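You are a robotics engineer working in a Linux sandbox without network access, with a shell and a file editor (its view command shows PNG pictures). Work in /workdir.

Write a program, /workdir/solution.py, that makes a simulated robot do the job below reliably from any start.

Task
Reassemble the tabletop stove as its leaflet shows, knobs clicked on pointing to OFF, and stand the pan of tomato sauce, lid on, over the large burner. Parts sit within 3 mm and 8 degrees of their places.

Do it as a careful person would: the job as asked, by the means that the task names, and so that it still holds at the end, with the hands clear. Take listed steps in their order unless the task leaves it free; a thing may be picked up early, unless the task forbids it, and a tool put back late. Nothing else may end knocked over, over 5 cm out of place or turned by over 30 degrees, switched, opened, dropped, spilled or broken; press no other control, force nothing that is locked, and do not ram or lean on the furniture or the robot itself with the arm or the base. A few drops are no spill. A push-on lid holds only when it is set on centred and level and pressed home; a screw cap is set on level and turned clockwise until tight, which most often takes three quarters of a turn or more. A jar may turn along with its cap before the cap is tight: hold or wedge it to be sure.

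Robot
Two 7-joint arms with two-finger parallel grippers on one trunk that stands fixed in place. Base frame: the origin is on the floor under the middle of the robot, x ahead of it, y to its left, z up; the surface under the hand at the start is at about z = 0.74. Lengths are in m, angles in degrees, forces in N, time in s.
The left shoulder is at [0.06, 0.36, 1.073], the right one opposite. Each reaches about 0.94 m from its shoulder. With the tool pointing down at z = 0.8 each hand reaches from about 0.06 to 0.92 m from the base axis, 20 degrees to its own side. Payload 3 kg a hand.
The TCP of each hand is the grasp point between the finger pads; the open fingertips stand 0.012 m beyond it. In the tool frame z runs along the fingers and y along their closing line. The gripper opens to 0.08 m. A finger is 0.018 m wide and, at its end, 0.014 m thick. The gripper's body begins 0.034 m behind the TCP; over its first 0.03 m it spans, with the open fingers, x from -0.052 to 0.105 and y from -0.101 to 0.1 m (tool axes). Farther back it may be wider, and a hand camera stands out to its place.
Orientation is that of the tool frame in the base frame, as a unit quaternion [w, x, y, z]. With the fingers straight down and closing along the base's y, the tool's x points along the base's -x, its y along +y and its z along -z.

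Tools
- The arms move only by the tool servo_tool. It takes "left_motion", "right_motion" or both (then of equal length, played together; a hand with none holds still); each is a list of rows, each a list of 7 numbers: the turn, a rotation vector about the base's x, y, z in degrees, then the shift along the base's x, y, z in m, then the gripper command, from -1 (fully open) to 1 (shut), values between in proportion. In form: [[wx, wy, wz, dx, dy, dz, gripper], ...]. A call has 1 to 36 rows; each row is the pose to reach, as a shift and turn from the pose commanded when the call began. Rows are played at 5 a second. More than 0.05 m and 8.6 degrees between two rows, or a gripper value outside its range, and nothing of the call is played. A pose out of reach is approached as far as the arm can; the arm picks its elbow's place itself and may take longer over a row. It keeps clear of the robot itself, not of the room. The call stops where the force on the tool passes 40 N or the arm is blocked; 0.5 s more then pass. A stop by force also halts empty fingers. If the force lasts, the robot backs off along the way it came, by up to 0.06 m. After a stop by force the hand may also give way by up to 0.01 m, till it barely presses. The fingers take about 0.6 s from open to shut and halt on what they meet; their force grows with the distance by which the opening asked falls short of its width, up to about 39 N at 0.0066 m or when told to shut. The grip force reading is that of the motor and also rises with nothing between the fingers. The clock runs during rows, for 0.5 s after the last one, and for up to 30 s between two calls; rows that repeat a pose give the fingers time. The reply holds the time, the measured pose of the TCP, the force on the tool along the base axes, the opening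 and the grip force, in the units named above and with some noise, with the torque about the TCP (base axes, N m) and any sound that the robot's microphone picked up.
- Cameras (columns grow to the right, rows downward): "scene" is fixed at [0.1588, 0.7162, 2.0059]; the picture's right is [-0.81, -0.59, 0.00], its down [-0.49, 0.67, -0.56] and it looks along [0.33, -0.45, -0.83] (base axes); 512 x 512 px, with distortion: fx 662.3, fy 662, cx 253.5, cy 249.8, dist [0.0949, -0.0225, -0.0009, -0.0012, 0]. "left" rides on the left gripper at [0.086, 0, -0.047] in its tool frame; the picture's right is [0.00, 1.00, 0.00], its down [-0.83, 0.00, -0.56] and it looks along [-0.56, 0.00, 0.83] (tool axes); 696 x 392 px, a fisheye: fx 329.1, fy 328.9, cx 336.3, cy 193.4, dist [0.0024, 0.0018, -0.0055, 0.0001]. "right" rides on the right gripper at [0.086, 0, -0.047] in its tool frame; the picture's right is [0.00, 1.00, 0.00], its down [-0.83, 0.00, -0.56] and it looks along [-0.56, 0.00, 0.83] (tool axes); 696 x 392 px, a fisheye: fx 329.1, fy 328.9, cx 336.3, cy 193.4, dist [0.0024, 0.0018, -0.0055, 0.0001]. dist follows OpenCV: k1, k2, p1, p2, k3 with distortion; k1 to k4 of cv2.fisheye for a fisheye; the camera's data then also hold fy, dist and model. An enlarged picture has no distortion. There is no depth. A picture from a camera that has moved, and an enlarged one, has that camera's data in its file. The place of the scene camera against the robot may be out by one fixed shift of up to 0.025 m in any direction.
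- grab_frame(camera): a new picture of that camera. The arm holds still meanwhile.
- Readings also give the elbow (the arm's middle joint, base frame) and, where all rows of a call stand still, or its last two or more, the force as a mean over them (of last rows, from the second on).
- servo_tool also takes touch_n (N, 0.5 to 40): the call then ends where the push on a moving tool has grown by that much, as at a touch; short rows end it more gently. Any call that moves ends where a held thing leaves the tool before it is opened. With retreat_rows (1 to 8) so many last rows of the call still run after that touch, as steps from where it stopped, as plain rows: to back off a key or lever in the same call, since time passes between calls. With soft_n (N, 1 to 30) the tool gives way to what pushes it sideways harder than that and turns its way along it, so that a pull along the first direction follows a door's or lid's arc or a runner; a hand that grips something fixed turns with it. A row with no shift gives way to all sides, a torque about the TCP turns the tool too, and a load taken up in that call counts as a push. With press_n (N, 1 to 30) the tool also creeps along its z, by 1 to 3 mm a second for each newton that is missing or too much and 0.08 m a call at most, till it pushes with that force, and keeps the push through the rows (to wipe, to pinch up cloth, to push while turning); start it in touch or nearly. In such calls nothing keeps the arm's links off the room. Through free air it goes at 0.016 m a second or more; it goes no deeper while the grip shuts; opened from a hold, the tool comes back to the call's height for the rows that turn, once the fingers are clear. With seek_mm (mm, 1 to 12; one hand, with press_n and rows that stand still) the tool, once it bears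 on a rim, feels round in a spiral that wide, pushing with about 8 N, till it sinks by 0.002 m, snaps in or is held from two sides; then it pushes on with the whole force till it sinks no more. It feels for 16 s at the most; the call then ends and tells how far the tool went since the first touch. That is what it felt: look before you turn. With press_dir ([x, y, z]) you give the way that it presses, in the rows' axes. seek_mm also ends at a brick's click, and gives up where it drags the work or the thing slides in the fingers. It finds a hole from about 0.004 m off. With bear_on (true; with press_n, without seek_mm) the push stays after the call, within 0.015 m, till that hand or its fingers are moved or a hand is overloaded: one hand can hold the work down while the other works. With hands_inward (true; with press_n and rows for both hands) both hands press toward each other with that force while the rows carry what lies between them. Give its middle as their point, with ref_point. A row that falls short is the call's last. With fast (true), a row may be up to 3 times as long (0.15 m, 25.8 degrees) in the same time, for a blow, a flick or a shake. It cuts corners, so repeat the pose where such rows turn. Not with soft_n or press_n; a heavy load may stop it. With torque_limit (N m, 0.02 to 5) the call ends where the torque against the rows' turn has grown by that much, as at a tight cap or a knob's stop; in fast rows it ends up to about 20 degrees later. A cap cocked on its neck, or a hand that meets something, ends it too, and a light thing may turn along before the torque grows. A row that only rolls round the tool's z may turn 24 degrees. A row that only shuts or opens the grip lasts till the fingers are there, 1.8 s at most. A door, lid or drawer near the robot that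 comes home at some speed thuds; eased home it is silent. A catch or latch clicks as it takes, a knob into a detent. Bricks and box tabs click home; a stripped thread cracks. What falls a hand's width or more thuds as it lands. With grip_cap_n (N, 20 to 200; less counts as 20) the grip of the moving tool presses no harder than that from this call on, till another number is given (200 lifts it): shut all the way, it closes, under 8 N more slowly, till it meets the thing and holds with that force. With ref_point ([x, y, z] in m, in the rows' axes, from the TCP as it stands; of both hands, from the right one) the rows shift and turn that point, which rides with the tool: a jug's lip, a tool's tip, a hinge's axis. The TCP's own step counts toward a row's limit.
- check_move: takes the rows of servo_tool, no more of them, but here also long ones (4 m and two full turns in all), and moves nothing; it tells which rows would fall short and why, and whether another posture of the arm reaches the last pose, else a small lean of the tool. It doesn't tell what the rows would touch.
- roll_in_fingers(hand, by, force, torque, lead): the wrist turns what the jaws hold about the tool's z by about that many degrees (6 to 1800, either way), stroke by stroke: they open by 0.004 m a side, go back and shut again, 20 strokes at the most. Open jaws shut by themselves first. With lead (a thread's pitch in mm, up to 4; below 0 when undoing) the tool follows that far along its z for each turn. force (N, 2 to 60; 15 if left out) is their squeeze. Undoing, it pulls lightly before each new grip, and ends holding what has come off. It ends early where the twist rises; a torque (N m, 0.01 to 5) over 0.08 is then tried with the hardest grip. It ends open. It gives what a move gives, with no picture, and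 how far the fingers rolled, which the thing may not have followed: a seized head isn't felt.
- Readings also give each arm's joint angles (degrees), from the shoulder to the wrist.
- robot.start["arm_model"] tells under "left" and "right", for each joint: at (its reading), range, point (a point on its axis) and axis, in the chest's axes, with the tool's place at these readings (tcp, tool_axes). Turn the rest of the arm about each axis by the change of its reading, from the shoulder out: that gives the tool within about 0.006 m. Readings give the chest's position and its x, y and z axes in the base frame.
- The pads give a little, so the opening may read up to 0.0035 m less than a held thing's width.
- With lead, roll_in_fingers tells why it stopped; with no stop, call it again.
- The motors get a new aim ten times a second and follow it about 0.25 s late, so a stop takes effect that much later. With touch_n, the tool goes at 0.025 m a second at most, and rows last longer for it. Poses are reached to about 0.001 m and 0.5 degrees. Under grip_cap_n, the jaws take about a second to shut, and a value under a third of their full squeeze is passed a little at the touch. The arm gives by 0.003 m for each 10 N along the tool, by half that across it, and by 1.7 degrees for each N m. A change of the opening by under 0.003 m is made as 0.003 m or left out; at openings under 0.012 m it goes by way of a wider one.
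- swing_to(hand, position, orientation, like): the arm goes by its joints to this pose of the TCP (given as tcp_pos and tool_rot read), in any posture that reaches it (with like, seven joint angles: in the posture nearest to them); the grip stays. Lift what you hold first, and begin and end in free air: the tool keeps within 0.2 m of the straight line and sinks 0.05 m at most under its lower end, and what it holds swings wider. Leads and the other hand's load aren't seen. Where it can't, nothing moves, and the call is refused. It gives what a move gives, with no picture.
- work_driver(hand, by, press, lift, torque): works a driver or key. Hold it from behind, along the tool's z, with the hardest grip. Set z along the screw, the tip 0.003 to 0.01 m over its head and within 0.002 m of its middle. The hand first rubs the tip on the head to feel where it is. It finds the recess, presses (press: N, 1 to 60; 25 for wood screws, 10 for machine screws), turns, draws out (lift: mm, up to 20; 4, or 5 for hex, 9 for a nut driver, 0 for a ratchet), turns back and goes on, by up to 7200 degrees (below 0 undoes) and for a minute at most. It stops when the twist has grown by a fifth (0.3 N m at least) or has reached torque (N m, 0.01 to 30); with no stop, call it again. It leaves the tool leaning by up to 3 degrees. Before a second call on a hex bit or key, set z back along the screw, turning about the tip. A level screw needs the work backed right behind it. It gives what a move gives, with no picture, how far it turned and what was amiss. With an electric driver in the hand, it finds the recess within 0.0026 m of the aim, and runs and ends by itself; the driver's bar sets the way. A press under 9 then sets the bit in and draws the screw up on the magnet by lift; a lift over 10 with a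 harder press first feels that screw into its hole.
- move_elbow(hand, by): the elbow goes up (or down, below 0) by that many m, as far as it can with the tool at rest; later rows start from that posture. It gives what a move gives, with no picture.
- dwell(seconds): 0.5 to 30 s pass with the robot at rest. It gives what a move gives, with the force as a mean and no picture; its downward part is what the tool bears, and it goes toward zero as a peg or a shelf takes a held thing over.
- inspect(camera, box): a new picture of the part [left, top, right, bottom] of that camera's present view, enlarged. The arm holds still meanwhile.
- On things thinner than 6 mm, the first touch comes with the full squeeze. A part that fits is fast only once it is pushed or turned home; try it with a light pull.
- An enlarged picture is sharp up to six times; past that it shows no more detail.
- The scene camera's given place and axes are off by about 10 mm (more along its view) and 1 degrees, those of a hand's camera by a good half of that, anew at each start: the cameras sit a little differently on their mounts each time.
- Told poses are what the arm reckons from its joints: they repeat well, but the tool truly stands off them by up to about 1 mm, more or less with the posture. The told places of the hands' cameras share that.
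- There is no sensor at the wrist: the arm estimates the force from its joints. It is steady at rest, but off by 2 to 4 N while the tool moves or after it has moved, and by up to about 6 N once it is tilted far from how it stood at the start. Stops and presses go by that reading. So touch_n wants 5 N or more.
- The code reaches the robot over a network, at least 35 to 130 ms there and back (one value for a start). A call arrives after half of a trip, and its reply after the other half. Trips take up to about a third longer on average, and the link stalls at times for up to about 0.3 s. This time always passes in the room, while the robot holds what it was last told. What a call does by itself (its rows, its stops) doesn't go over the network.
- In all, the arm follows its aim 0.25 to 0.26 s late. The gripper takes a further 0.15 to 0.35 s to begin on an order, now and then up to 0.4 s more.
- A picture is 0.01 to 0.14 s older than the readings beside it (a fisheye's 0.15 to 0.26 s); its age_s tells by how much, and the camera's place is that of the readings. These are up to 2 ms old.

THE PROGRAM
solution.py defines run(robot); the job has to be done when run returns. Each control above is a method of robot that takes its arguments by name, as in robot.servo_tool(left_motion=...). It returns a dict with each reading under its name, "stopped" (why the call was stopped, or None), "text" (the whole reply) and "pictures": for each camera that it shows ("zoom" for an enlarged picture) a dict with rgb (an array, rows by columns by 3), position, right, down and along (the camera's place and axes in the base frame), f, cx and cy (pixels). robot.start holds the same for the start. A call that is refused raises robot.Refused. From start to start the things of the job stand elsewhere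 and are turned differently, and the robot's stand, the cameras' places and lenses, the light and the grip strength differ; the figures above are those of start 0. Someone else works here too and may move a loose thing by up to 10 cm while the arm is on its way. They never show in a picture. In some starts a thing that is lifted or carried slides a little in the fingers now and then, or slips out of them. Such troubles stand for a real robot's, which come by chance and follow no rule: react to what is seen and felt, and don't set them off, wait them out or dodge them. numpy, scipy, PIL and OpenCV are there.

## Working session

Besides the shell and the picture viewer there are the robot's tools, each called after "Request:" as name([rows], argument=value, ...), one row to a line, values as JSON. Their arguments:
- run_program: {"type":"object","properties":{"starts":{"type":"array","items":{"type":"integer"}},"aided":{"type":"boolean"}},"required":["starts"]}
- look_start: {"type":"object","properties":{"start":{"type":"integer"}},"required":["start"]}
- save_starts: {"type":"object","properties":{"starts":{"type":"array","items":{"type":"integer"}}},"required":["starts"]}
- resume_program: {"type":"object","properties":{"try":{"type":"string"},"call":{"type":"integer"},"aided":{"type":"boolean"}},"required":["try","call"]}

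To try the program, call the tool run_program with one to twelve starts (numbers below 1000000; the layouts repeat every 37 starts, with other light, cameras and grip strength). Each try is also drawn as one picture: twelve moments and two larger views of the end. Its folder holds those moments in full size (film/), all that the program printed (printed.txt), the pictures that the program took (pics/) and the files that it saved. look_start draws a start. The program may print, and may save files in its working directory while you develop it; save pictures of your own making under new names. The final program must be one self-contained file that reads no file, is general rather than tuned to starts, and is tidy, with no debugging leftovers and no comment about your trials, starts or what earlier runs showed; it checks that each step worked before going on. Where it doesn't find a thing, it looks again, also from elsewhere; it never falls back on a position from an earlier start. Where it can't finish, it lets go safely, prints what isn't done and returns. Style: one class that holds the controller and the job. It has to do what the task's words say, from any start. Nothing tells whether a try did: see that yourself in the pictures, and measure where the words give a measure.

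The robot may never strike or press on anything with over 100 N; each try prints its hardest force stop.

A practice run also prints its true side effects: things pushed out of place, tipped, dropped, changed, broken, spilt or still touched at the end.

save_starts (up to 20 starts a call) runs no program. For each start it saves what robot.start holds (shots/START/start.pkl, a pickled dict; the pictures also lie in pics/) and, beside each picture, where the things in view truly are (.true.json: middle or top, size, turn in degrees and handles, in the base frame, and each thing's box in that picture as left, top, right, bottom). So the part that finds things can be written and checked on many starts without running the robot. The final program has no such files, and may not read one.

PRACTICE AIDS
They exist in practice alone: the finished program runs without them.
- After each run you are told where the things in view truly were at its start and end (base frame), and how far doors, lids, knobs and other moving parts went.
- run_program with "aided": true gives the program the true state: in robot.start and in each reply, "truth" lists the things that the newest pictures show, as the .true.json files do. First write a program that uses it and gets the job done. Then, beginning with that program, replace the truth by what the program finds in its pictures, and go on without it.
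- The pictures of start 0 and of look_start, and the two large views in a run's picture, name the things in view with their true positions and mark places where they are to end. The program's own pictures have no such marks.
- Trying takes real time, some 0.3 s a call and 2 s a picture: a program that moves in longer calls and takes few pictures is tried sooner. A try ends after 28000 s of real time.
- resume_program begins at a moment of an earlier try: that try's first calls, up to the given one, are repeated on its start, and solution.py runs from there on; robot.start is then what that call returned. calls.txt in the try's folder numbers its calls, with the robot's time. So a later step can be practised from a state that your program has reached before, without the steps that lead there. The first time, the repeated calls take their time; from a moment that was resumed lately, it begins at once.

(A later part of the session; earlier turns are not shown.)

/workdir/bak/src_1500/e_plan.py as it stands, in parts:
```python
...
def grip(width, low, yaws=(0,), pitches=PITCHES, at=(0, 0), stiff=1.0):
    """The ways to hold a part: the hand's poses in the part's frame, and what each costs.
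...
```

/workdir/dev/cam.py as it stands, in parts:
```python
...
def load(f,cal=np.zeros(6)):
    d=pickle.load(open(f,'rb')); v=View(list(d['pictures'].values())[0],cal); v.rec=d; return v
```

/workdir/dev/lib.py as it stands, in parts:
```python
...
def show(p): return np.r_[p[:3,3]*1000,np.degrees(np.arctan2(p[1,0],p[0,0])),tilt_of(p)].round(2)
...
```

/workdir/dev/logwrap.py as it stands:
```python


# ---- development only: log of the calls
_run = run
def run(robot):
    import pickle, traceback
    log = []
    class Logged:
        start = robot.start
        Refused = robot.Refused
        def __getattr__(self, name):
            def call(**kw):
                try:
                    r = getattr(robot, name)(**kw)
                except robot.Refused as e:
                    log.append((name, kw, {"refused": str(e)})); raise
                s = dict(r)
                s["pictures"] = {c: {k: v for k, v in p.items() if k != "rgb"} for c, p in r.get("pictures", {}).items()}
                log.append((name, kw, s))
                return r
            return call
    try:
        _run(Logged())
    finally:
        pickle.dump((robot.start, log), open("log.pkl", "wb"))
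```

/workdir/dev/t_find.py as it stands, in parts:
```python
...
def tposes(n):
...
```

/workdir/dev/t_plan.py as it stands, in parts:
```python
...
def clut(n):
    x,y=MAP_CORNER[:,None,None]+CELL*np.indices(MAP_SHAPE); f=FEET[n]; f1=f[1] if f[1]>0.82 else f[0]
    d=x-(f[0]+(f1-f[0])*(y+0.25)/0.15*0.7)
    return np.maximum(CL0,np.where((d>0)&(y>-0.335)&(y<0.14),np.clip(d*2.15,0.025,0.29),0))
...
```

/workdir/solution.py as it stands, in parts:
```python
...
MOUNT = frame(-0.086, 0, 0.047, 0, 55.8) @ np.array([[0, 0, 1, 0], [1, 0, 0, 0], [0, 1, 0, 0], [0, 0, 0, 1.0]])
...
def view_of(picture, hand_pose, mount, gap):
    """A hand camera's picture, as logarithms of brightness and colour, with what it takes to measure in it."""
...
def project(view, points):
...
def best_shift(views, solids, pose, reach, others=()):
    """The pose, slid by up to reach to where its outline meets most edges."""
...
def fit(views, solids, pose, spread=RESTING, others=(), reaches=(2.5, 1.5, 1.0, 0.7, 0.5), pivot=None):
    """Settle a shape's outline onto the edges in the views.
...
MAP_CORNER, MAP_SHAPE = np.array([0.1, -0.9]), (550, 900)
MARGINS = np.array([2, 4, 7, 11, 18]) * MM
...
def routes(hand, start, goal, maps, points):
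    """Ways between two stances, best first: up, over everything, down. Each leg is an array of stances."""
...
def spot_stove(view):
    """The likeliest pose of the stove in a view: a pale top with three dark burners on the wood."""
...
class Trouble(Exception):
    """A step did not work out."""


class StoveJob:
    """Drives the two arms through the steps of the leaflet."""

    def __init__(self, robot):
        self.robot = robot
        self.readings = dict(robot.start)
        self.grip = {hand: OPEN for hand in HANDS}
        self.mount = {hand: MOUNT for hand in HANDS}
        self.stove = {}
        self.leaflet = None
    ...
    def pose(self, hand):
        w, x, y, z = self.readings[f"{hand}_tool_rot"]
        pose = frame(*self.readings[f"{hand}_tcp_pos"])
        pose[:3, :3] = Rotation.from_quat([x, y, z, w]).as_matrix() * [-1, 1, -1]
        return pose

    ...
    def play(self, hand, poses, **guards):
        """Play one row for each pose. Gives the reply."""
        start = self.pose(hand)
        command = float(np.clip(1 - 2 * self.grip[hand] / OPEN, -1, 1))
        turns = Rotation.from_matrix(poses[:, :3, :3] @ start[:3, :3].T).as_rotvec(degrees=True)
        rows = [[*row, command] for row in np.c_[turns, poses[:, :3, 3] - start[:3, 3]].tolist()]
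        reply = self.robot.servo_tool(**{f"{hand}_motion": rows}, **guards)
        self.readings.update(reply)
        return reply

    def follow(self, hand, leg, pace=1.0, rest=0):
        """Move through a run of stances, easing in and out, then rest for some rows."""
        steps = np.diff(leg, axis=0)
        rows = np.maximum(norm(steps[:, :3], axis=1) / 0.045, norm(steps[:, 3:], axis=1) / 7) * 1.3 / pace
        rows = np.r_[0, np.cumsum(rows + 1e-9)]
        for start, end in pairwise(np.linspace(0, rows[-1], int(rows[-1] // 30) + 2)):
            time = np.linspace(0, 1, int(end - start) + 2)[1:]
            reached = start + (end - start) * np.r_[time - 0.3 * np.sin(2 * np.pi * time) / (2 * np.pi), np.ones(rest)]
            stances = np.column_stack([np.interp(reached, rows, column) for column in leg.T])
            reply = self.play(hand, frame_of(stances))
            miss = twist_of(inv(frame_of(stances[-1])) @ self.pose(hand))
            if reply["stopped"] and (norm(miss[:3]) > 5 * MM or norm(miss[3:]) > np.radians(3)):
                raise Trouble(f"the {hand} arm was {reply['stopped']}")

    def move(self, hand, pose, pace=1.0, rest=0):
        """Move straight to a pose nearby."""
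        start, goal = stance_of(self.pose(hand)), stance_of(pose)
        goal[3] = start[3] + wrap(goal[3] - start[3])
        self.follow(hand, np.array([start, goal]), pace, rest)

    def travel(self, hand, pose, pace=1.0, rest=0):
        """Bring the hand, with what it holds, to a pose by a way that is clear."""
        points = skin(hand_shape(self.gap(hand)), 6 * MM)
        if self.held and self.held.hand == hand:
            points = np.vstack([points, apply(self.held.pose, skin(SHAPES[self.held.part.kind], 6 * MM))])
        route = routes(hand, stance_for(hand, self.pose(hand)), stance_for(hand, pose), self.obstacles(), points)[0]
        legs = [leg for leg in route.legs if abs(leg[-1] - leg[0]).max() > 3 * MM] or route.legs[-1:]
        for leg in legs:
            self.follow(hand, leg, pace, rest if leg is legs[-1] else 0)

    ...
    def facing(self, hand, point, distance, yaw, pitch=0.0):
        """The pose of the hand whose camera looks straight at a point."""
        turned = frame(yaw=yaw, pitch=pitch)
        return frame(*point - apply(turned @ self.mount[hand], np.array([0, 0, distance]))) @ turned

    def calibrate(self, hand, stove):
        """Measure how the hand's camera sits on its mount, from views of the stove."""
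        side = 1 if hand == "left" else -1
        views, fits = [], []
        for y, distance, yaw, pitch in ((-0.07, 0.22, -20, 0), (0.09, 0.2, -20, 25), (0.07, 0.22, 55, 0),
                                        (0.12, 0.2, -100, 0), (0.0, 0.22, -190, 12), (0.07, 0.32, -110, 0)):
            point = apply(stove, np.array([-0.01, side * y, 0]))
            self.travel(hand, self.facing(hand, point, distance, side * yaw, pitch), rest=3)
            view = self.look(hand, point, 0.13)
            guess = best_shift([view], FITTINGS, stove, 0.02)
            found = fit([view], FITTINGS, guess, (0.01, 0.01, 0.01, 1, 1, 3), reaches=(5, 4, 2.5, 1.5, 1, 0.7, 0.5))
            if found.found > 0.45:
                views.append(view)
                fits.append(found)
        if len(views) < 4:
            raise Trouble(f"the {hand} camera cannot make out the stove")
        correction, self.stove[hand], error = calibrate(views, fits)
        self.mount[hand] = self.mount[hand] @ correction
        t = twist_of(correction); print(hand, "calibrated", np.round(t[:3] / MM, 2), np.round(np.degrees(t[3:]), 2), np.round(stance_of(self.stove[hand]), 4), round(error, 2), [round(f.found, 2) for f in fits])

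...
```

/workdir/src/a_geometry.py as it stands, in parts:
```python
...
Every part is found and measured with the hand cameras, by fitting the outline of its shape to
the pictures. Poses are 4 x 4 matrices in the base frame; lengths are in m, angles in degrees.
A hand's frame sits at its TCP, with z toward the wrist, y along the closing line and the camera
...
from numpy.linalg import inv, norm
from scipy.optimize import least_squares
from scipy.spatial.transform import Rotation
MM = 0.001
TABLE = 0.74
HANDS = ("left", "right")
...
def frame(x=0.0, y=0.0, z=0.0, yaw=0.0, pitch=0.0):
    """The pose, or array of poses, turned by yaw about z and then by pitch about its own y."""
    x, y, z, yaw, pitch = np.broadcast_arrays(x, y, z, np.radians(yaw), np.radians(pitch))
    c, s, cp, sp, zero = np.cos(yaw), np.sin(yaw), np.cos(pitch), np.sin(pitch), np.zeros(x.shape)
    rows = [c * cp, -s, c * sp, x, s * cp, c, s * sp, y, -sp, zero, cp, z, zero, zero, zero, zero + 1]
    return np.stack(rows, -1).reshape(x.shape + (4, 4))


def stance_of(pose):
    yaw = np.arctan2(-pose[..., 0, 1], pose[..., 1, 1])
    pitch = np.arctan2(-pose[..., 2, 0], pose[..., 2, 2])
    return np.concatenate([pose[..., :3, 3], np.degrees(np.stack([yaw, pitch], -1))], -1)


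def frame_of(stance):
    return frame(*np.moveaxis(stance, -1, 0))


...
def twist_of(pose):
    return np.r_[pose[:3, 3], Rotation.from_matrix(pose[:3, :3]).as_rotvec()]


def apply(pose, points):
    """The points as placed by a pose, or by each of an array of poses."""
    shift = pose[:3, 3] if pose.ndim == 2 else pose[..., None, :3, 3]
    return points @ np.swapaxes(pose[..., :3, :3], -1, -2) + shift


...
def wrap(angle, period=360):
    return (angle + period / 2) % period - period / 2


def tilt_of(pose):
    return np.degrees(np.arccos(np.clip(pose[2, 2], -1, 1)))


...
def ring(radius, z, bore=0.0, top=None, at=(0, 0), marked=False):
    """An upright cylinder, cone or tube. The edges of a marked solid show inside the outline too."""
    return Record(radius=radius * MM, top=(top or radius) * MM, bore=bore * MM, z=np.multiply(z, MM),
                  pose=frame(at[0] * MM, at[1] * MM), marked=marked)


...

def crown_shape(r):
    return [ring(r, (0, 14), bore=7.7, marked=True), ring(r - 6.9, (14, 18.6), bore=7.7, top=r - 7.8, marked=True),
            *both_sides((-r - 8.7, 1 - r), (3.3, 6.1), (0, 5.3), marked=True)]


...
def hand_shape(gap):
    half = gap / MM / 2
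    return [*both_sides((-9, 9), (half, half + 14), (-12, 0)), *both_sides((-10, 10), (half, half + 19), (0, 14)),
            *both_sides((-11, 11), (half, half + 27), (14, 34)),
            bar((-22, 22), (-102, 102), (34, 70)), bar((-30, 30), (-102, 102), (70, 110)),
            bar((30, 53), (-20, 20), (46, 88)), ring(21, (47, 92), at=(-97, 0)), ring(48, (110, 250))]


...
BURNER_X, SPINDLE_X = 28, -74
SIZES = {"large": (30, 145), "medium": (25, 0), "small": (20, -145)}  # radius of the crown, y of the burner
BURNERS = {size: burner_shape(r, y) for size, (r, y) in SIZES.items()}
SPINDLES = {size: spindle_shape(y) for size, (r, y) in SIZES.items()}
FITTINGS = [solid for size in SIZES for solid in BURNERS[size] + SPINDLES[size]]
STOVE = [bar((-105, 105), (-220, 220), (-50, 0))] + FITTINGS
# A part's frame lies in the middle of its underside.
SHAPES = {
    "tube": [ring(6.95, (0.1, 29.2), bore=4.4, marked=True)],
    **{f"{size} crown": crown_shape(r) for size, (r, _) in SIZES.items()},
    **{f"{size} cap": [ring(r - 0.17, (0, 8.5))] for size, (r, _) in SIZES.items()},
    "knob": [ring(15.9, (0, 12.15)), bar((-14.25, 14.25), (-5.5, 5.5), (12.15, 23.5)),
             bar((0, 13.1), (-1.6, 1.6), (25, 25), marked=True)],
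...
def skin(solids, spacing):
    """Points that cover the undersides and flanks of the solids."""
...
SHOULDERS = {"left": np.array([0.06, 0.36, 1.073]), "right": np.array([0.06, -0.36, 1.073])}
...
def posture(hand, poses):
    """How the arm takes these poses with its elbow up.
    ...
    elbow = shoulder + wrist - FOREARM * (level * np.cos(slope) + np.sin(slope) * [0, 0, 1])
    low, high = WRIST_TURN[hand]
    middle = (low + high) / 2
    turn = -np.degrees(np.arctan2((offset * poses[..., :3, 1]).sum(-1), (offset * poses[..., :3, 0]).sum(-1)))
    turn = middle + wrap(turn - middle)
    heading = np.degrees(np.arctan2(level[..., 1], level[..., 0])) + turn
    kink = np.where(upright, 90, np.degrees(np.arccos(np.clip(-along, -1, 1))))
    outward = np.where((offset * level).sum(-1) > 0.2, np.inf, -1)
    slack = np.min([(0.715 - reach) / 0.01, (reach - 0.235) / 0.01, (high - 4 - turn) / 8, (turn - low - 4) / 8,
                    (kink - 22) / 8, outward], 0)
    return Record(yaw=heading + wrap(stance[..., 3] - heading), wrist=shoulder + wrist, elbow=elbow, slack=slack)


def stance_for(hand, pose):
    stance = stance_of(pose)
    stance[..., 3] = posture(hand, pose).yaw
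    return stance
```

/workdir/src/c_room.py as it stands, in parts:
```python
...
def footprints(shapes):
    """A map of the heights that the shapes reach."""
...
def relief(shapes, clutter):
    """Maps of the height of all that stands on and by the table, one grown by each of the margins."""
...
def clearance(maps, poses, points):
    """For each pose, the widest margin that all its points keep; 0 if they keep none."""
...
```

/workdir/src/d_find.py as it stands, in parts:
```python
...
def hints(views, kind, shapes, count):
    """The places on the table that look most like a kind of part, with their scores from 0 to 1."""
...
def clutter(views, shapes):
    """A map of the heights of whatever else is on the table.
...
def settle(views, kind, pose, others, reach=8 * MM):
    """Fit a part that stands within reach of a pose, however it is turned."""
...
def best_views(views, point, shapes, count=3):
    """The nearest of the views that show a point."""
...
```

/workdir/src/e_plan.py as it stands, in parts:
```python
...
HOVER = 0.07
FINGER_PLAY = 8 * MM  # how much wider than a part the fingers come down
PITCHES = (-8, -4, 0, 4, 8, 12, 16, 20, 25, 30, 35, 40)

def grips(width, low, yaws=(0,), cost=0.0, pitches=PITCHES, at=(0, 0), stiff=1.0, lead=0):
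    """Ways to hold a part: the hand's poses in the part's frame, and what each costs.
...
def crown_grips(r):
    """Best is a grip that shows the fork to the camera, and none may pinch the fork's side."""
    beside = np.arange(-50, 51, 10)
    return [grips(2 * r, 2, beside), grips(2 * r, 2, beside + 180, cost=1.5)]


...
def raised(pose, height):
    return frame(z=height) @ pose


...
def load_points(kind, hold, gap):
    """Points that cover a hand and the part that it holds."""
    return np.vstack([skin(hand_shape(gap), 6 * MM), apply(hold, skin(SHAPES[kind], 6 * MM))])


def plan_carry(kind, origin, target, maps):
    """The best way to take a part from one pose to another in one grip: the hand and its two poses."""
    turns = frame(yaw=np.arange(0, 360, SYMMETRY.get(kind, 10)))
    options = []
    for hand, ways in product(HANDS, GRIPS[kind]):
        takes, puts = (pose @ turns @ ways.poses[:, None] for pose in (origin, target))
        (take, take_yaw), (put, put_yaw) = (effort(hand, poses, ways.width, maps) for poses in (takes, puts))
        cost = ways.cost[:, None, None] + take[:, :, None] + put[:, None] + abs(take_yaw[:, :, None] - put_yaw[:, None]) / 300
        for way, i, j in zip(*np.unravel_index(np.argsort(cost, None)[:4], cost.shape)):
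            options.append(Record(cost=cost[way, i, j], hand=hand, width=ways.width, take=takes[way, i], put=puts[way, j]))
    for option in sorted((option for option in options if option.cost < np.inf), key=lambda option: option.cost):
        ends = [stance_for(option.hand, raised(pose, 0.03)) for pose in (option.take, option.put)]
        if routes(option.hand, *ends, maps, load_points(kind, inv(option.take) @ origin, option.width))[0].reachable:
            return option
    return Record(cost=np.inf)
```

```bash
cd /workdir && cat > /tmp/d.py <<'EOF'
import sys; sys.path.insert(0,'/workdir/dev')
from t_plan import *
for n in (16,19,14,20,22,27):
    T=tposes(n); stove=[p for k,p in T if k=='stove'][0]; CL=clut(n)
    p=[p for k,p in T if k=='medium crown'][0]
    maps=relief([(STOVE,stove)]+[(SHAPES[k],q) for k,q in T if k not in('stove','medium crown','large crown','tube')],CL)
    print(n,show(p),[(k[:3],show(q)[:2].round()) for k,q in T if k in('stand','small crown')])
    g=GRIPS['medium crown'][1]; tk=p@g.poses; a=posture('left',tk)
    for i in np.argsort(-a.slack)[:4]:
        print('  ',stance_of(tk[i])[3:].round(),a.slack[i].round(2),norm(a.wrist[i]-SHOULDERS['left']).round(4),a.wrist[i],clearance(maps,frame(*a.wrist[i])[None],skin([ring(45, (-45, 0))], 0.02)),clearance(maps,tk[i][None],skin(hand_shape(0.058),0.004)))
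EOF
python3 /tmp/d.py; cat dev/t_ik.py | head -60; python3 - <<'EOF'
import pickle
s=pickle.load(open('/workdir/shots/0/start.pkl','rb')); print(s['arm_model']['left'])
EOF
```

```text
16 [932.18 262.82 740.   -45.     0.  ] [('sta', array([570., 211.])), ('sta', array([757., 218.])), ('sma', array([900., 384.])), ('sta', array([553., 393.]))]
   [175.  30.] -0.01 0.7151 [0.748 0.283 0.892] [0.018] [0.018]
   [165.  30.] -0.1 0.716 [0.749 0.287 0.894] [0.018] [0.018]
   [-175.   30.] -0.17 0.7167 [0.749 0.278 0.895] [0.018] [0.011]
   [-175.   35.] -0.2 0.7099 [0.74  0.286 0.882] [0.018] [0.011]
19 [941.47 288.45 740.    -7.     0.  ] [('sta', array([613., 216.])), ('sta', array([760., 206.])), ('sma', array([804., 438.])), ('sta', array([504., 379.]))]
   [-177.   35.] -0.02 0.7152 [0.746 0.304 0.878] [0.018] [0.018]
   [173.  35.] -0.13 0.7144 [0.745 0.304 0.876] [0.018] [0.018]
   [163.  35.] -0.18 0.7164 [0.748 0.306 0.881] [0.018] [0.018]
   [-167.   40.] -0.19 0.7146 [0.746 0.31  0.878] [0.018] [0.018]
14 [937.46 302.37 740.    -8.     0.  ] [('sta', array([609., 214.])), ('sta', array([811., 207.])), ('sma', array([839., 340.])), ('sta', array([598., 368.]))]
   [-168.   35.] 0.19 0.7131 [0.746 0.313 0.885] [0.018] [0.011]
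   [-158.   40.] 0.07 0.7143 [0.748 0.309 0.889] [0.018] [0.]
   [172.  30.] -0.2 0.717 [0.753 0.316 0.893] [0.018] [0.011]
   [-178.   30.] -0.22 0.7172 [0.753 0.312 0.893] [0.018] [0.011]
20 [936.5  276.84 740.    -2.     0.  ] [('sta', array([535., 216.])), ('sta', array([744., 215.])), ('sma', array([845., 352.])), ('sta', array([589., 373.]))]
   [-162.   40.] 0.1 0.714 [0.746 0.294 0.886] [0.018] [0.011]
   [-172.   35.] 0.09 0.7132 [0.744 0.295 0.883] [0.018] [0.018]
   [-162.   35.] -0.25 0.7175 [0.75  0.283 0.891] [0.018] [0.018]
   [168.  35.] -0.28 0.7113 [0.741 0.294 0.878] [0.018] [0.018]
22 [922.29 228.93 740.   -43.     0.  ] [('sta', array([538., 213.])), ('sta', array([699., 207.])), ('sma', array([801., 451.])), ('sta', array([537., 398.]))]
   [177.  30.] 0.41 0.7103 [0.739 0.255 0.893] [0.018] [0.]
   [167.  30.] 0.38 0.7102 [0.739 0.258 0.893] [0.018] [0.002]
   [-173.   30.] 0.2 0.713 [0.742 0.25  0.898] [0.018] [0.]
   [137.  40.] 0.12 0.7138 [0.747 0.278 0.898] [0.018] [0.018]
27 [926.61 325.8  740.   -69.     0.  ] [('sta', array([610., 198.])), ('sta', array([834., 199.])), ('sma', array([827., 361.])), ('sta', array([591., 401.]))]
   [141.  40.] 0.33 0.7117 [0.751 0.358 0.902] [0.018] [0.007]
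   [151.  40.] 0.07 0.7059 [0.743 0.334 0.895] [0.018] [0.002]
   [141.  35.] -0.03 0.7153 [0.755 0.361 0.906] [0.018] [0.011]
   [161.  25.] -0.25 0.7175 [0.759 0.343 0.911] [0.018] [0.]
exec(open('/workdir/src/a_geometry.py').read())
import re,glob,pickle
np.set_printoptions(suppress=True,precision=3,linewidth=200)
for f in ['runs/005_start1','runs/006_start1','runs/008_start27']:
  for l in open(f+'/printed.txt'):
    m=re.match(r'(\w+) go \[(.*?)\] (\S+) (\S+) err \[(.*?)\] (\[.*?\])',l)
    if m:
        p=np.array(m[2].split(),float); P=posture(m[1],frame(*p,float(m[3]),float(m[4])))
        print(m[1],p,m[3],m[4],m[5],'yaw %.0f turn %.0f kink %.0f reach %.3f slack %.1f'%(P.yaw,P.turn,P.kink,P.reach,P.slack),m[6])
print(len(skin(hand_shape(0.04),0.005)))
{'at': [3.63, -14.67, 5.24, 138.06, 1.46, 56.47, 7.86], 'range': [[-164.0, 164.0], [-99.0, 99.0], [-164.0, 164.0], [6.0, 174.0], [-164.0, 164.0], [-33.0, 179.0], [-209.0, 119.0]], 'point': [[0.06, 0.36, 0.0], [0.06, 0.36, 0.0], [-0.0198, 0.3651, 0.3057], [0.059, 0.3525, 0.3265], [0.4211, 0.3005, 0.1837], [0.4211, 0.3005, 0.1837], [0.5085, 0.2886, 0.0768]], 'axis': [[0.0, 0.0, -1.0], [0.0632, 0.998, 0.0], [0.2527, -0.016, -0.9674], [0.1512, 0.9882, 0.0231], [-0.8267, 0.1136, 0.5511], [0.1373, 0.9905, 0.0019], [-0.0017, -0.0017, 1.0]], 'slides': [False, False, False, False, False, False, False], 'tcp': [0.5087, 0.2887, -0.0232], 'tool_axes': [[-1.0, 0.0006, -0.0017], [0.0006, 1.0, 0.0017], [0.0017, 0.0017, -1.0]]}
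```

```bash
cd /workdir && python3 - <<'EOF'
s=open('src/a_geometry.py').read()
s=s.replace("(0.715 - reach) / 0.01","(0.716 - reach) / 0.01")
s=s.replace('''def crown_shape(r):''','''def placed(solids, pose):
    return [Record(**{**vars(solid), "pose": pose @ solid.pose}) for solid in solids]


def crown_shape(r):''')
s=s.replace('''SHAPES = {
''','''SHAPES = {
    "stove": STOVE,
''')
open('src/a_geometry.py','w').write(s)

s=open('src/e_plan.py').read()
s=s.replace('''    return [grips(2 * r, 2, beside), grips(2 * r, 2, beside + 180, cost=1.5)]''',
'''    return [grips(2 * r, 2, beside), grips(2 * r, 2, beside + 180, cost=1.5),
            grips(2 * r, 1.5, np.arange(125, 236, 5), cost=3, pitches=(28, 31, 34, 37), lead=-6)]''')
s=s.replace("take=takes[way, i], put=puts[way, j]))","take=takes[way, i],\n                                  origin=origin, target=target @ turns[j] @ inv(turns[i]), put=puts[way, j]))")
s+='''

def plan_stopover(kind, origin, target, maps):
    """The best carry to a free spot on the table from where one more carry gets the part to its target."""
    yaw, best = stance_of(target)[3], Record(cost=np.inf)
    spots = frame(*np.transpose(STOPOVERS), TABLE, yaw)
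    free = clearance(maps, raised(spots, 0.02), skin(SHAPES[kind], 6 * MM)) == MARGINS[-1]
    for spot in spots[free]:
        second = plan_carry(kind, spot, target, maps)
        if second.cost < best.cost:
            first = plan_carry(kind, origin, spot, maps)
            if first.cost + second.cost < best.cost:
                best = Record(**{**vars(first), "cost": first.cost + second.cost})
    return best
'''
s=s.replace("PITCHES = (","STOPOVERS = [(0.42, 0.12), (0.42, -0.02), (0.42, -0.16), (0.4, 0.26), (0.38, -0.3)]\nPITCHES = (")
open('src/e_plan.py','w').write(s)
EOF
cat > src/f_job.py <<'EOF'


# ---------------------------------------------------------------- the job

PARKED = {"left": (0.36, 0.58, 1.05, 0, 0), "right": (0.36, -0.56, 1.07, 0, 0)}
LOOKOUTS = {"right": [(0.5, -0.12), (0.76, -0.12), (0.73, -0.4), (0.44, -0.42)],
            "left": [(0.46, 0.3), (0.74, 0.38), (0.76, 0.1)]}
LOOKOUT_HEIGHT = 0.99
OPEN = 0.08
KIT = [*["tube", "knob", "stand"] * 3, "pan", "lid", *(f"{size} {name}" for size in SIZES for name in ("crown", "cap"))]
HANDLE_BEARING = 110  # of the pan on the stove, as the leaflet draws it
STOPOVER_COST = 1.0
IN_HAND = (1 * MM, 0.7 * MM, 1.5 * MM, 1.5, 4, 4)


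class Trouble(Exception):
    """A step did not work out."""


class StoveJob:
    """Drives the two arms through the steps of the leaflet."""

    def __init__(self, robot):
        self.robot = robot
        self.readings = dict(robot.start)
        self.grip = {hand: OPEN for hand in HANDS}
        self.mount = {hand: MOUNT for hand in HANDS}
        self.stove = Record(kind="stove", pose=None, place=None)
        self.parts = [Record(kind=kind, pose=None, place=None) for kind in KIT]
        self.clutter = np.zeros(MAP_SHAPE)
        self.hand = "right"
        self.held = None

    # ------------------------------------------------------------ moving the working hand

    def pose(self, hand=None):
        hand = hand or self.hand
        w, x, y, z = self.readings[f"{hand}_tool_rot"]
        pose = frame(*self.readings[f"{hand}_tcp_pos"])
        pose[:3, :3] = Rotation.from_quat([x, y, z, w]).as_matrix() * [-1, 1, -1]
        return pose

    def gap(self):
        return self.readings[f"{self.hand}_finger_gap"]

    def use(self, hand):
        """Go on with this hand, once the other is parked."""
        other = HANDS[hand == "left"]
        if norm(self.pose(other)[:3, 3] - PARKED[other][:3]) > 0.02:
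            self.hand = other
            self.travel(frame(*PARKED[other]))
        self.hand = hand

    def play(self, poses, **guards):
        """Play one row for each pose. Gives the reply."""
        start = self.pose()
        command = float(np.clip(1 - 2 * self.grip[self.hand] / OPEN, -1, 1))
        turns = Rotation.from_matrix(poses[:, :3, :3] @ start[:3, :3].T).as_rotvec(degrees=True)
        rows = [[*row, command] for row in np.c_[turns, poses[:, :3, 3] - start[:3, 3]].tolist()]
        reply = self.robot.servo_tool(**{f"{self.hand}_motion": rows}, **guards)
        self.readings.update(reply)
        if reply["stopped"] or reply.get("heard"): log("   !", reply["stopped"], reply.get("heard"))  # dbg
        return reply

    def follow(self, leg, pace=1.0, rest=0):
        """Move through a run of stances, easing in and out, then rest for some rows."""
        steps = np.diff(leg, axis=0)
        rows = np.maximum(norm(steps[:, :3], axis=1) / 0.045, norm(steps[:, 3:], axis=1) / 7) * 1.3 / pace
        rows = np.r_[0, np.cumsum(rows + 1e-9)]
        for start, end in pairwise(np.linspace(0, rows[-1], int(rows[-1] // 30) + 2)):
            time = np.linspace(0, 1, int(end - start) + 2)[1:]
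            reached = start + (end - start) * np.r_[time - 0.3 * np.sin(2 * np.pi * time) / (2 * np.pi), np.ones(rest)]
            stances = np.column_stack([np.interp(reached, rows, column) for column in leg.T])
            reply = self.play(frame_of(stances))
            self.feel_hold()
            miss = twist_of(inv(frame_of(stances[-1])) @ self.pose())
            if norm(miss[:3]) > 3 * MM: log("   miss", (miss[:3] / MM).round(1), np.degrees(miss[3:]).round(1))  # dbg
            if reply["stopped"] and (norm(miss[:3]) > 5 * MM or norm(miss[3:]) > np.radians(3)):
                raise Trouble(f"the {self.hand} arm was stopped: {reply['stopped']}")

    def move(self, pose, pace=1.0, rest=0):
        """Move straight to a pose nearby."""
        start, goal = stance_of(self.pose()), stance_of(pose)
        goal[3] = start[3] + wrap(goal[3] - start[3])
        self.follow(np.array([start, goal]), pace, rest)

    def travel(self, pose, pace=1.0, rest=0):
        """Bring the hand, with what it holds, to a pose by a way that is clear."""
        points = skin(hand_shape(max(self.gap(), self.grip[self.hand])), 6 * MM)
        if self.held:
            points = load_points(self.held.part.kind, self.held.pose, self.gap())
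        ends = [stance_for(self.hand, end) for end in (self.pose(), pose)]
        route = routes(self.hand, *ends, self.obstacles(), points)[0]
        legs = [leg for leg in route.legs if abs(leg[-1] - leg[0]).max() > 3 * MM] or route.legs[-1:]
        for leg in legs:
            self.follow(leg, pace, rest if leg is legs[-1] else 0)

    def lower(self, pose, step, touch, press=0.0):
        """Sink to a pose, lining up over it first, and press that far past it for a moment.

        A touch ends the move. Gives how far above the pose the hand has stayed.
        """
        start, goal = stance_of(self.pose()), stance_of(pose)
        goal[3] = start[3] + wrap(goal[3] - start[3])
        count = int(np.clip((start[2] - goal[2] + press) / step + 1, 3, 33))
        stances = np.tile(goal, (count + 2, 1))
        stances[0] = (start + goal) / 2
        stances[:count + 1, 2] = np.r_[np.linspace(start[2], goal[2] - press, count + 1)[1:], goal[2] - press]
        self.play(frame_of(stances), touch_n=touch, **({"retreat_rows": 1} if press else {}))
        self.feel_hold()
        return self.pose()[2, 3] - goal[2]

    def set_grip(self, gap):
        self.grip[self.hand] = gap
        self.play(np.tile(self.pose(), (3, 1, 1)))

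    def feel_hold(self):
        if self.held and self.gap() < self.held.gap - 3 * MM:
            kind, self.held = self.held.part.kind, None
            raise Trouble(f"the {kind} slipped out of the fingers")

    def scene(self, *without):
        """The shapes and poses of all things that stand somewhere."""
        return [(SHAPES[thing.kind], thing.pose) for thing in [self.stove, *self.parts]
                if thing.pose is not None and not any(thing is other for other in without)]

    def around(self, point, *without):
        """The things that may hide a point from a camera nearby."""
        return [(solids, pose) for solids, pose in self.scene(*without) if solids is STOVE or norm(pose[:3, 3] - point) < 0.22]

    def obstacles(self, *without):
        return relief(self.scene(*without), self.clutter)

    # ------------------------------------------------------------ looking

    def look(self, points=None):
        """A picture from the hand's camera: its whole view, or enlarged round some points."""
        hand, pose = self.hand, self.pose()
        if points is None:
            picture = self.robot.grab_frame(camera=hand)["pictures"][hand]
        else:
            whole = view_of(self.robot.start["pictures"][hand], pose, self.mount[hand], 0)
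            size = np.array(whole.image.shape[1::-1])
            pixels = np.clip(project(whole, points), 0, size)
            half = int(np.clip(np.ptp(pixels, axis=0).max() / 2 + 15, 58, size[1] // 2))
            middle = np.clip((pixels.min(0) + pixels.max(0)) / 2, half, size - half).astype(int)
            picture = self.robot.inspect(camera=hand, box=np.r_[middle - half, middle + half].tolist())["pictures"]["zoom"]
        return view_of(picture, pose, self.mount[hand], self.gap())

    def facing(self, point, distance, yaw, pitch=0.0):
        """The pose of the hand whose camera looks straight at a point."""
        turned = frame(yaw=yaw, pitch=pitch)
        return frame(*point - apply(turned @ self.mount[self.hand], np.array([0, 0, distance]))) @ turned

    def calibrate(self):
        """Measure how the hand's camera sits on its mount, and where the stove is, from views of the stove."""
        side = 1 if self.hand == "left" else -1
        views, fits = [], []
        for y, distance, yaw, pitch in ((-0.07, 0.22, -20, 0), (0.09, 0.2, -20, 25), (0.07, 0.22, 55, 0),
                                        (0.12, 0.2, -100, 0), (0.0, 0.22, -190, 12), (0.07, 0.32, -110, 0)):
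            point = apply(self.stove.pose, np.array([-0.01, side * y, 0]))
            self.travel(self.facing(point, distance, side * yaw, pitch), rest=2)
            view = self.look(point + 0.12 * np.vstack([np.eye(3)[:2], -np.eye(3)[:2]]))
            guess = best_shift([view], FITTINGS, self.stove.pose, 0.02)
            found = fit([view], FITTINGS, guess, (0.01, 0.01, 0.01, 1, 1, 3), reaches=(5, 4, 2.5, 1.5, 1, 0.7, 0.5))
            if found.found > 0.45:
                views.append(view)
                fits.append(found)
        if len(views) < 4:
            raise Trouble(f"the {self.hand} camera cannot make out the stove")
        correction, pose, error = calibrate(views, fits)
        self.mount[self.hand] = self.mount[self.hand] @ correction
        self.stove.pose = frame(*stance_of(pose)[:4])
        log(self.hand, "calibrated", show(pose), round(error, 2), [round(f.found, 2) for f in fits])  # dbg

    def survey(self):
        """Find the stove, the parts and whatever else is on the table."""
        views = []
        for hand, lookouts in LOOKOUTS.items():
            self.use(hand)
            own = []
            for x, y in lookouts:
                self.travel(frame(x, y, LOOKOUT_HEIGHT), rest=2)
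                own.append(self.look())
            if self.stove.pose is None:
                self.stove.pose = spot_stove(own[0]).pose
            self.calibrate()
            for view in own:
                view.camera = view.hand @ self.mount[hand]
            views += own
        self.detect(views)
        self.clutter = clutter(views, self.scene())

    def missing(self):
        return [part for part in self.parts if part.pose is None and not (self.held and self.held.part is part)]

    def detect(self, views):
        """Look for the missing parts on the table."""
        known, candidates = self.scene(), []
        for kind in {part.kind for part in self.missing()}:
            for score, spot in hints(views, kind, known, 2 + KIT.count(kind)):
                near = best_views(views, np.r_[spot, TABLE + LOOKS[kind][1] * MM], known)
                if near:
                    found = settle(near, kind, frame(*spot, TABLE), known)
                    candidates.append(Record(kind=kind, pose=found.pose, found=found.found, score=score * found.found ** 2))
        for candidate in sorted(candidates, key=lambda candidate: -candidate.score):
            wanted = [part for part in self.missing() if part.kind == candidate.kind]
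            apart = all(norm(pose[:3, 3] - candidate.pose[:3, 3]) > 0.02 for _, pose in self.scene())
            if wanted and apart and candidate.found > 0.5:
                wanted[0].pose = frame(*candidate.pose[:2, 3], TABLE, stance_of(candidate.pose)[3])
                self.clutter[cv2.dilate(footprints([(SHAPES[candidate.kind], candidate.pose)]), np.ones((21, 21))) > 0] = 0
                log("found", candidate.kind, show(candidate.pose), round(candidate.found, 2), round(candidate.score, 2))  # dbg

    def notice(self, view):
        """Tell whether a loose part that the view should show has gone from its place."""
        for part in self.parts:
            if part.pose is not None and not part.place and norm(part.pose[:3, 3] - view.camera[:3, 3]) < 0.3:
                others = self.around(part.pose[:3, 3], part)
                if best_views([view], part.pose[:3, 3] + (0, 0, 0.01), others):
                    found = fit([view], SHAPES[part.kind], part.pose, others=others, reaches=(2.5, 1.5, 1))
                    if found.points > 40 and found.found < 0.4:
                        log("   gone", part.kind, found.points, round(found.found, 2))  # dbg
                        part.last, part.pose = part.pose, None
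        return bool(self.missing())

    def search(self):
        """Look for the missing parts: first from where the hand is, then from all the lookouts."""
        here = stance_of(self.pose())
        stations = [(self.hand, frame(*here[:2], max(here[2], 0.93), here[3], here[4]))]
        for hand in sorted(HANDS, key=lambda hand: hand != self.hand):
            spots = sorted(LOOKOUTS[hand], key=lambda spot: norm(here[:2] - spot))
            stations += [(hand, frame(*spot, LOOKOUT_HEIGHT)) for spot in spots]
        views = []
        for hand, pose in stations:
            if self.missing():
                self.use(hand)
                self.grip[hand] = OPEN
                self.travel(pose, rest=2)
                views.append(self.look())
                self.detect(views)
        if self.missing():
            raise Trouble("cannot find the " + " and the ".join(part.kind for part in self.missing()))

    # ------------------------------------------------------------ handling a part

    def take(self, part, plan):
        """Pick a part up."""
        solids, grasp = SHAPES[part.kind], inv(plan.origin) @ plan.take
        self.use(plan.hand)
        self.grip[self.hand] = plan.width + FINGER_PLAY
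        self.travel(raised(plan.take, HOVER), rest=2)
        views = [self.look()]
        if self.notice(views[0]):
            raise Trouble("something has been moved")
        others = self.around(part.pose[:3, 3], part)
        found = fit(views, solids, part.pose, others=others)
        log("   above", show(found.pose), round(found.found, 2), found.points)  # dbg
        if found.found < 0.4:
            part.pose = None
            raise Trouble(f"the {part.kind} is not where it was")
        part.pose = found.pose
        if self.lower(part.pose @ grasp, 5 * MM, 9) > 3 * MM:
            raise Trouble(f"the hand met something on its way down to the {part.kind}")
        views.append(self.look(apply(part.pose, skin(solids, 0.02))))
        near = fit(views[1:], solids, part.pose, others=others)
        if near.points > 40 and near.found < 0.3:
            part.pose = None
            raise Trouble(f"the {part.kind} is not between the fingers")
        found = fit(views, solids, part.pose, (2 * MM, 2 * MM, 2 * MM, 0.3, 0.3, 5), others)
        part.pose = found.pose
        log("   close", show(found.pose), round(near.found, 2), near.points, "off", (twist_of(inv(self.pose()) @ part.pose @ grasp)[:3] / MM).round(1))  # dbg
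        if norm((part.pose @ grasp - self.pose())[:3, 3]) > 0.8 * MM:
            self.move(part.pose @ grasp)
        hold = inv(self.pose()) @ part.pose
        hold[1, 3] = inv(grasp)[1, 3]
        self.set_grip(0)
        log("   gap", self.gap(), "of", plan.width)  # dbg
        if abs(self.gap() - plan.width) > 4 * MM:
            raise Trouble(f"the fingers did not close on the {part.kind}")
        self.held, part.pose = Record(part=part, pose=hold, gap=self.gap()), None

    def measure_hold(self, view):
        """Measure how the part sits in the fingers."""
        found = fit([view], SHAPES[self.held.part.kind], view.hand @ self.held.pose, IN_HAND, pivot=view.hand)
        change = twist_of(inv(view.hand) @ found.pose @ inv(self.held.pose)); log("   hold", (change[:3] / MM).round(1), np.degrees(change[3:]).round(1), round(found.found, 2), found.points)  # dbg
        self.held.pose = inv(view.hand) @ found.pose
        view.fingers = view.fingers + placed(SHAPES[self.held.part.kind], self.held.pose)

    def measure_base(self, place, views, *without):
        """Measure where the thing stands that a place is on. Gives the share of its marks that was found."""
        base, target = place.base, place.base.pose @ place.pose
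        others = self.around(target[:3, 3], base, *without)
        spread = (2 * MM, 2 * MM, 1 * MM, 0.05, 0.05, 0.2)
        found = fit(views, place.marks, base.pose, spread, others, pivot=target)
        log("   base", ((found.pose @ place.pose - target)[:3, 3] / MM).round(1), round(found.found, 2), found.points)  # dbg
        if found.found > 0.4:
            for thing in [base] + [part for part in self.parts if part.place and base is self.stove]:
                thing.pose, old = (found.pose if thing is base else found.pose @ inv(old_base) @ thing.pose), thing.pose
                old_base = old if thing is base else old_base
        return found.found

    def hand_for(self, target):
        """The pose of the hand that has the held part at a target."""
        turned = frame(0, 0, 0, *stance_of(target @ inv(self.held.pose))[3:])
        return frame(*target[:3, 3] - apply(turned, self.held.pose[:3, 3])) @ turned

    def put(self, place, plan):
        """Set the held part into its place, or onto the table, and let go."""
        part, solids = self.held.part, SHAPES[self.held.part.kind]
        seat = inv(place.base.pose) @ plan.target if place else None
        target, depth, views = plan.target, place.depth if place else 0.0, []
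        pace = 0.45 if part.kind == "pan" else 0.9
        self.move(raised(self.pose(), 0.02), pace / 3)
        for height in (0.04, 0.005) if place else (0.012,):
            goal = raised(self.hand_for(target), depth + height)
            (self.move if views else self.travel)(goal, pace / 3 if views else pace, rest=2)
            points = apply(self.pose() @ self.held.pose, skin(solids, 0.02))
            if place:
                points = np.vstack([points, apply(place.base.pose, skin(place.marks, 0.02))])
            views.append(self.look(points))
            self.measure_hold(views[-1])
            if place:
                if self.measure_base(place, views) < 0.4:
                    raise Trouble(f"the place for the {part.kind} is not where it was")
                target = place.base.pose @ seat
        goal = self.hand_for(target)
        short = self.lower(goal, 1.5 * MM, *((30, 10 * MM) if place and part.kind == "knob" else (9, 1.5 * MM)))
        log("   short", round(short / MM, 1), "off", ((self.pose() - goal)[:2, 3] / MM).round(1), self.readings[f"{self.hand}_contact_force"])  # dbg
        if short > 2 * MM:
            raise Trouble(f"the {part.kind} does not go home")
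        self.held, part.pose = None, target
        self.set_grip(plan.width + FINGER_PLAY)
        self.move(raised(self.pose(), 0.02), 0.2)
        self.move(raised(self.pose(), HOVER - 0.02), rest=2)
        if place:
            self.check(part, place, seat)

    def check(self, part, place, seat):
        """See whether a part sits in its place, and if so count it as fitted."""
        solids = SHAPES[part.kind]
        view = self.look(np.vstack([apply(part.pose, skin(solids, 0.02)), apply(place.base.pose, skin(place.marks, 0.02))]))
        self.measure_base(place, [view])
        target = place.base.pose @ seat
        found = fit([view], solids, target, (3 * MM, 3 * MM, 1 * MM, 2, 2, 5), self.around(target[:3, 3], part))
        error = twist_of(inv(target) @ found.pose)
        log("   CHECK", part.kind, (error[:3] / MM).round(1), np.degrees(error[3:]).round(1), round(found.found, 2), found.points)  # dbg
        part.pose = found.pose
        if found.found < 0.4 or norm(error[:3]) > 2 * MM or norm(error[3:]) > np.radians(4.5):
            raise Trouble(f"the {part.kind} does not sit right")
        part.place, place.part = place, part

    # ------------------------------------------------------------ the steps

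    def leaflet(self):
        """The leaflet's steps, each as the places that it fills.

        A place lies on a base and is known by marks on it; its part slides in over a depth.
        """
        def on_stove(kind, size, height, depth, yaw=0):
            x, marks = (SPINDLE_X, SPINDLES) if kind == "knob" else (BURNER_X, BURNERS)
            return Record(kind=kind, base=self.stove, marks=marks[size], depth=depth * MM, part=None,
                          pose=frame(x * MM, SIZES[size][1] * MM, height * MM, yaw))

        def on_part(kind, below, height, depth):
            base = next(part for part in self.parts if part.kind == below)
            return Record(kind=kind, base=base, marks=SHAPES[below], depth=depth * MM, part=None, pose=frame(z=height * MM))

        return [[on_stove("tube", size, 3, 12) for size in SIZES],
                [on_stove(f"{size} crown", size, 15, 18) for size in SIZES],
                [on_part(f"{size} cap", f"{size} crown", 14, 5) for size in SIZES],
                [on_stove("knob", size, 2, 12) for size in SIZES],
                [on_stove("stand", size, 0, 5) for size in SIZES],
                [on_stove("pan", "large", 52, 3, HANDLE_BEARING)],
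                [on_part("lid", "pan", 40.3, 5)]]

    def choose(self, places):
        """Which part to carry next, to which place (none for a stopover on the table), and how."""
        parts = [part for part in self.parts if not part.place and any(part.kind == place.kind for place in places)]
        plans = np.full((len(parts), len(places)), Record(cost=np.inf))
        for i, part in enumerate(parts):
            maps = self.obstacles(part)
            for j, place in enumerate(places):
                if place.kind == part.kind:
                    plans[i, j] = plan_carry(part.kind, part.pose, place.base.pose @ place.pose, maps)
        cost = np.array([[min(plan.cost, 20) + 100 * (part.kind != place.kind) for plan, place in zip(row, places)]
                         for row, part in zip(plans, parts)])
        i, j = min(zip(*linear_sum_assignment(cost)), key=lambda at: cost[at] + (getattr(plans[at], "hand", None) != self.hand))
        part, place, plan = parts[i], places[j], plans[i, j]
        if plan.cost > 5:
            other = plan_stopover(part.kind, part.pose, place.base.pose @ place.pose, self.obstacles(part))
            if other.cost + STOPOVER_COST < plan.cost:
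                place, plan = None, other
        if plan.cost == np.inf:
            raise Trouble(f"there is no way to carry the {part.kind}")
        log(f"{self.readings['time_s']:.0f}s", part.kind, show(part.pose), "->", "place" if place else "stopover", plan.hand, stance_of(plan.take)[3:].round(), stance_of(plan.put).round(3), round(plan.cost, 1))  # dbg
        return part, place, plan

    def run(self):
        self.survey()
        self.search()
        for step in self.leaflet():
            while places := [place for place in step if not place.part]:
                part, place, plan = self.choose(places)
                try:
                    self.take(part, plan)
                    self.put(place, plan)
                except Trouble as trouble:
                    log("TROUBLE", trouble)  # dbg
                    if self.held or not self.missing(): raise
                    self.search()
        self.travel(frame(*PARKED[self.hand]))


def run(robot):
    StoveJob(robot).run()
EOF
sed -i 's/^from scipy.optimize import least_squares/from scipy.optimize import least_squares, linear_sum_assignment/' src/a_geometry.py
python3 - <<'EOF'
s=open('/workdir/src/f_job.py').read()
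a=s.index("            for thing in [base] + ["); b=s.index("        return found.found\n")
s=s[:a]+'''            for part in self.parts:
                if part.place and base is self.stove:
                    part.pose = found.pose @ inv(base.pose) @ part.pose
            base.pose = found.pose
'''+s[b:]
open('/workdir/src/f_job.py','w').write(s)
s=open('/workdir/dev/logwrap.py').read()
s=s.replace("_run = run\n",'''_run = run
np.set_printoptions(suppress=True, precision=3, linewidth=200, legacy="1.25")
def show(p): return np.r_[p[:3,3]*1000,np.degrees(np.arctan2(p[1,0],p[0,0])),tilt_of(p)].round(1)
_calls = []
def log(*a):
    with open("dbg.txt", "a") as f: print(f"[{len(_calls)}]", *a, file=f)
''').replace("    log = []\n","    log = _calls\n")
s=s.replace("    finally:\n","    except Exception:\n        import traceback\n        with open('dbg.txt','a') as f: traceback.print_exc(file=f)\n        print(traceback.format_exc()[-300:])\n    finally:\n")
open('/workdir/dev/logwrap.py','w').write(s)
EOF
cat > dev/build.sh <<'EOF'
#!/bin/bash
cd /workdir
if [ "$1" = clean ]; then cat src/[a-z]_*.py | grep -v '# dbg$' > solution.py; else cat src/[a-z]_*.py dev/logwrap.py > solution.py; fi
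python3 -c "import ast;ast.parse(open('solution.py').read())"; wc -l solution.py
EOF
dev/build.sh; cat runs/009_start111/calls.txt | head -8
```

```text
1160 solution.py
1 3.1 s servo_tool
2 5.1 s servo_tool
3 5.2 s grab_frame
4 7.8 s servo_tool
5 7.9 s grab_frame
6 10.8 s servo_tool
7 10.9 s grab_frame
8 13.7 s servo_tool
```

Request:
run_program(starts=[1], aided=true)

```text
start 1: the program ran to its end; ended at 224 s after 109 calls; force stops 0; side effects: hb crown0 is still touched; picture: runs/010_start1/film.png
truly, at the start (base frame, m): tabletop stove middle [0.587, -0.126, 0.779], turned -90.0 degrees; mixer tube middle [0.737, 0.037, 0.755], turned -78.0 degrees; large burner crown middle [0.714, 0.334, 0.749], turned -74.0 degrees; large flame cap middle [0.788, -0.137, 0.745], turned -103.0 degrees; pan stand middle [0.611, 0.186, 0.766], turned -84.0 degrees; mixer tube middle [0.782, 0.076, 0.755], turned -111.0 degrees; medium burner crown middle [0.905, 0.33, 0.749], turned -125.0 degrees; medium flame cap middle [0.77, -0.238, 0.745], turned -71.0 degrees; pan stand middle [0.833, 0.191, 0.766], turned -69.0 degrees; mixer tube middle [0.825, -0.066, 0.755], turned -92.0 degrees; small burner crown middle [0.739, 0.434, 0.749], turned -54.0 degrees; small flame cap middle [0.794, -0.308, 0.745], turned -90.0 degrees; pan stand middle [0.568, 0.349, 0.766], turned -88.0 degrees; small sauce pan middle [0.881, -0.492, 0.762], turned -107.0 degrees; pan lid middle [0.684, -0.444, 0.759], turned -92.0 degrees; control knob middle [0.552, -0.39, 0.752], turned -47.0 degrees
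truly, at the end (base frame, m): tabletop stove middle [0.587, -0.126, 0.779], turned -90.0 degrees; mixer tube middle [0.617, -0.271, 0.809], turned -76.0 degrees; large burner crown middle [0.61, 0.019, 0.818], turned -89.0 degrees; large flame cap middle [0.788, -0.137, 0.745], turned -103.0 degrees; pan stand middle [0.611, 0.186, 0.766], turned -84.0 degrees; mixer tube middle [0.615, -0.127, 0.809], turned -111.0 degrees; medium burner crown middle [0.905, 0.33, 0.749], turned -125.0 degrees; medium flame cap middle [0.77, -0.238, 0.745], turned -71.0 degrees; pan stand middle [0.833, 0.191, 0.766], turned -69.0 degrees; small burner crown middle [0.739, 0.434, 0.749], turned -54.0 degrees; small flame cap middle [0.794, -0.308, 0.745], turned -90.0 degrees; pan stand middle [0.568, 0.349, 0.766], turned -88.0 degrees; small sauce pan middle [0.881, -0.492, 0.762], turned -107.0 degrees; pan lid middle [0.684, -0.444, 0.759], turned -92.0 degrees; control knob middle [0.552, -0.39, 0.752], turned -47.0 degrees; control knob middle [0.566, -0.452, 0.752], turned -104.0 degrees
 in run
    StoveJob(robot).run()
    ~~~~~~~~~~~~~~~~~~~^^
  File "solution.py", line 1117, in run
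    self.put(place, plan)
    ~~~~~~~~^^^^^^^^^^^^^
  File "solution.py", line 1041, in put
    raise Trouble(f"the {part.kind} does not go home")
<run_path>.Trouble: the large crown does not go home
```

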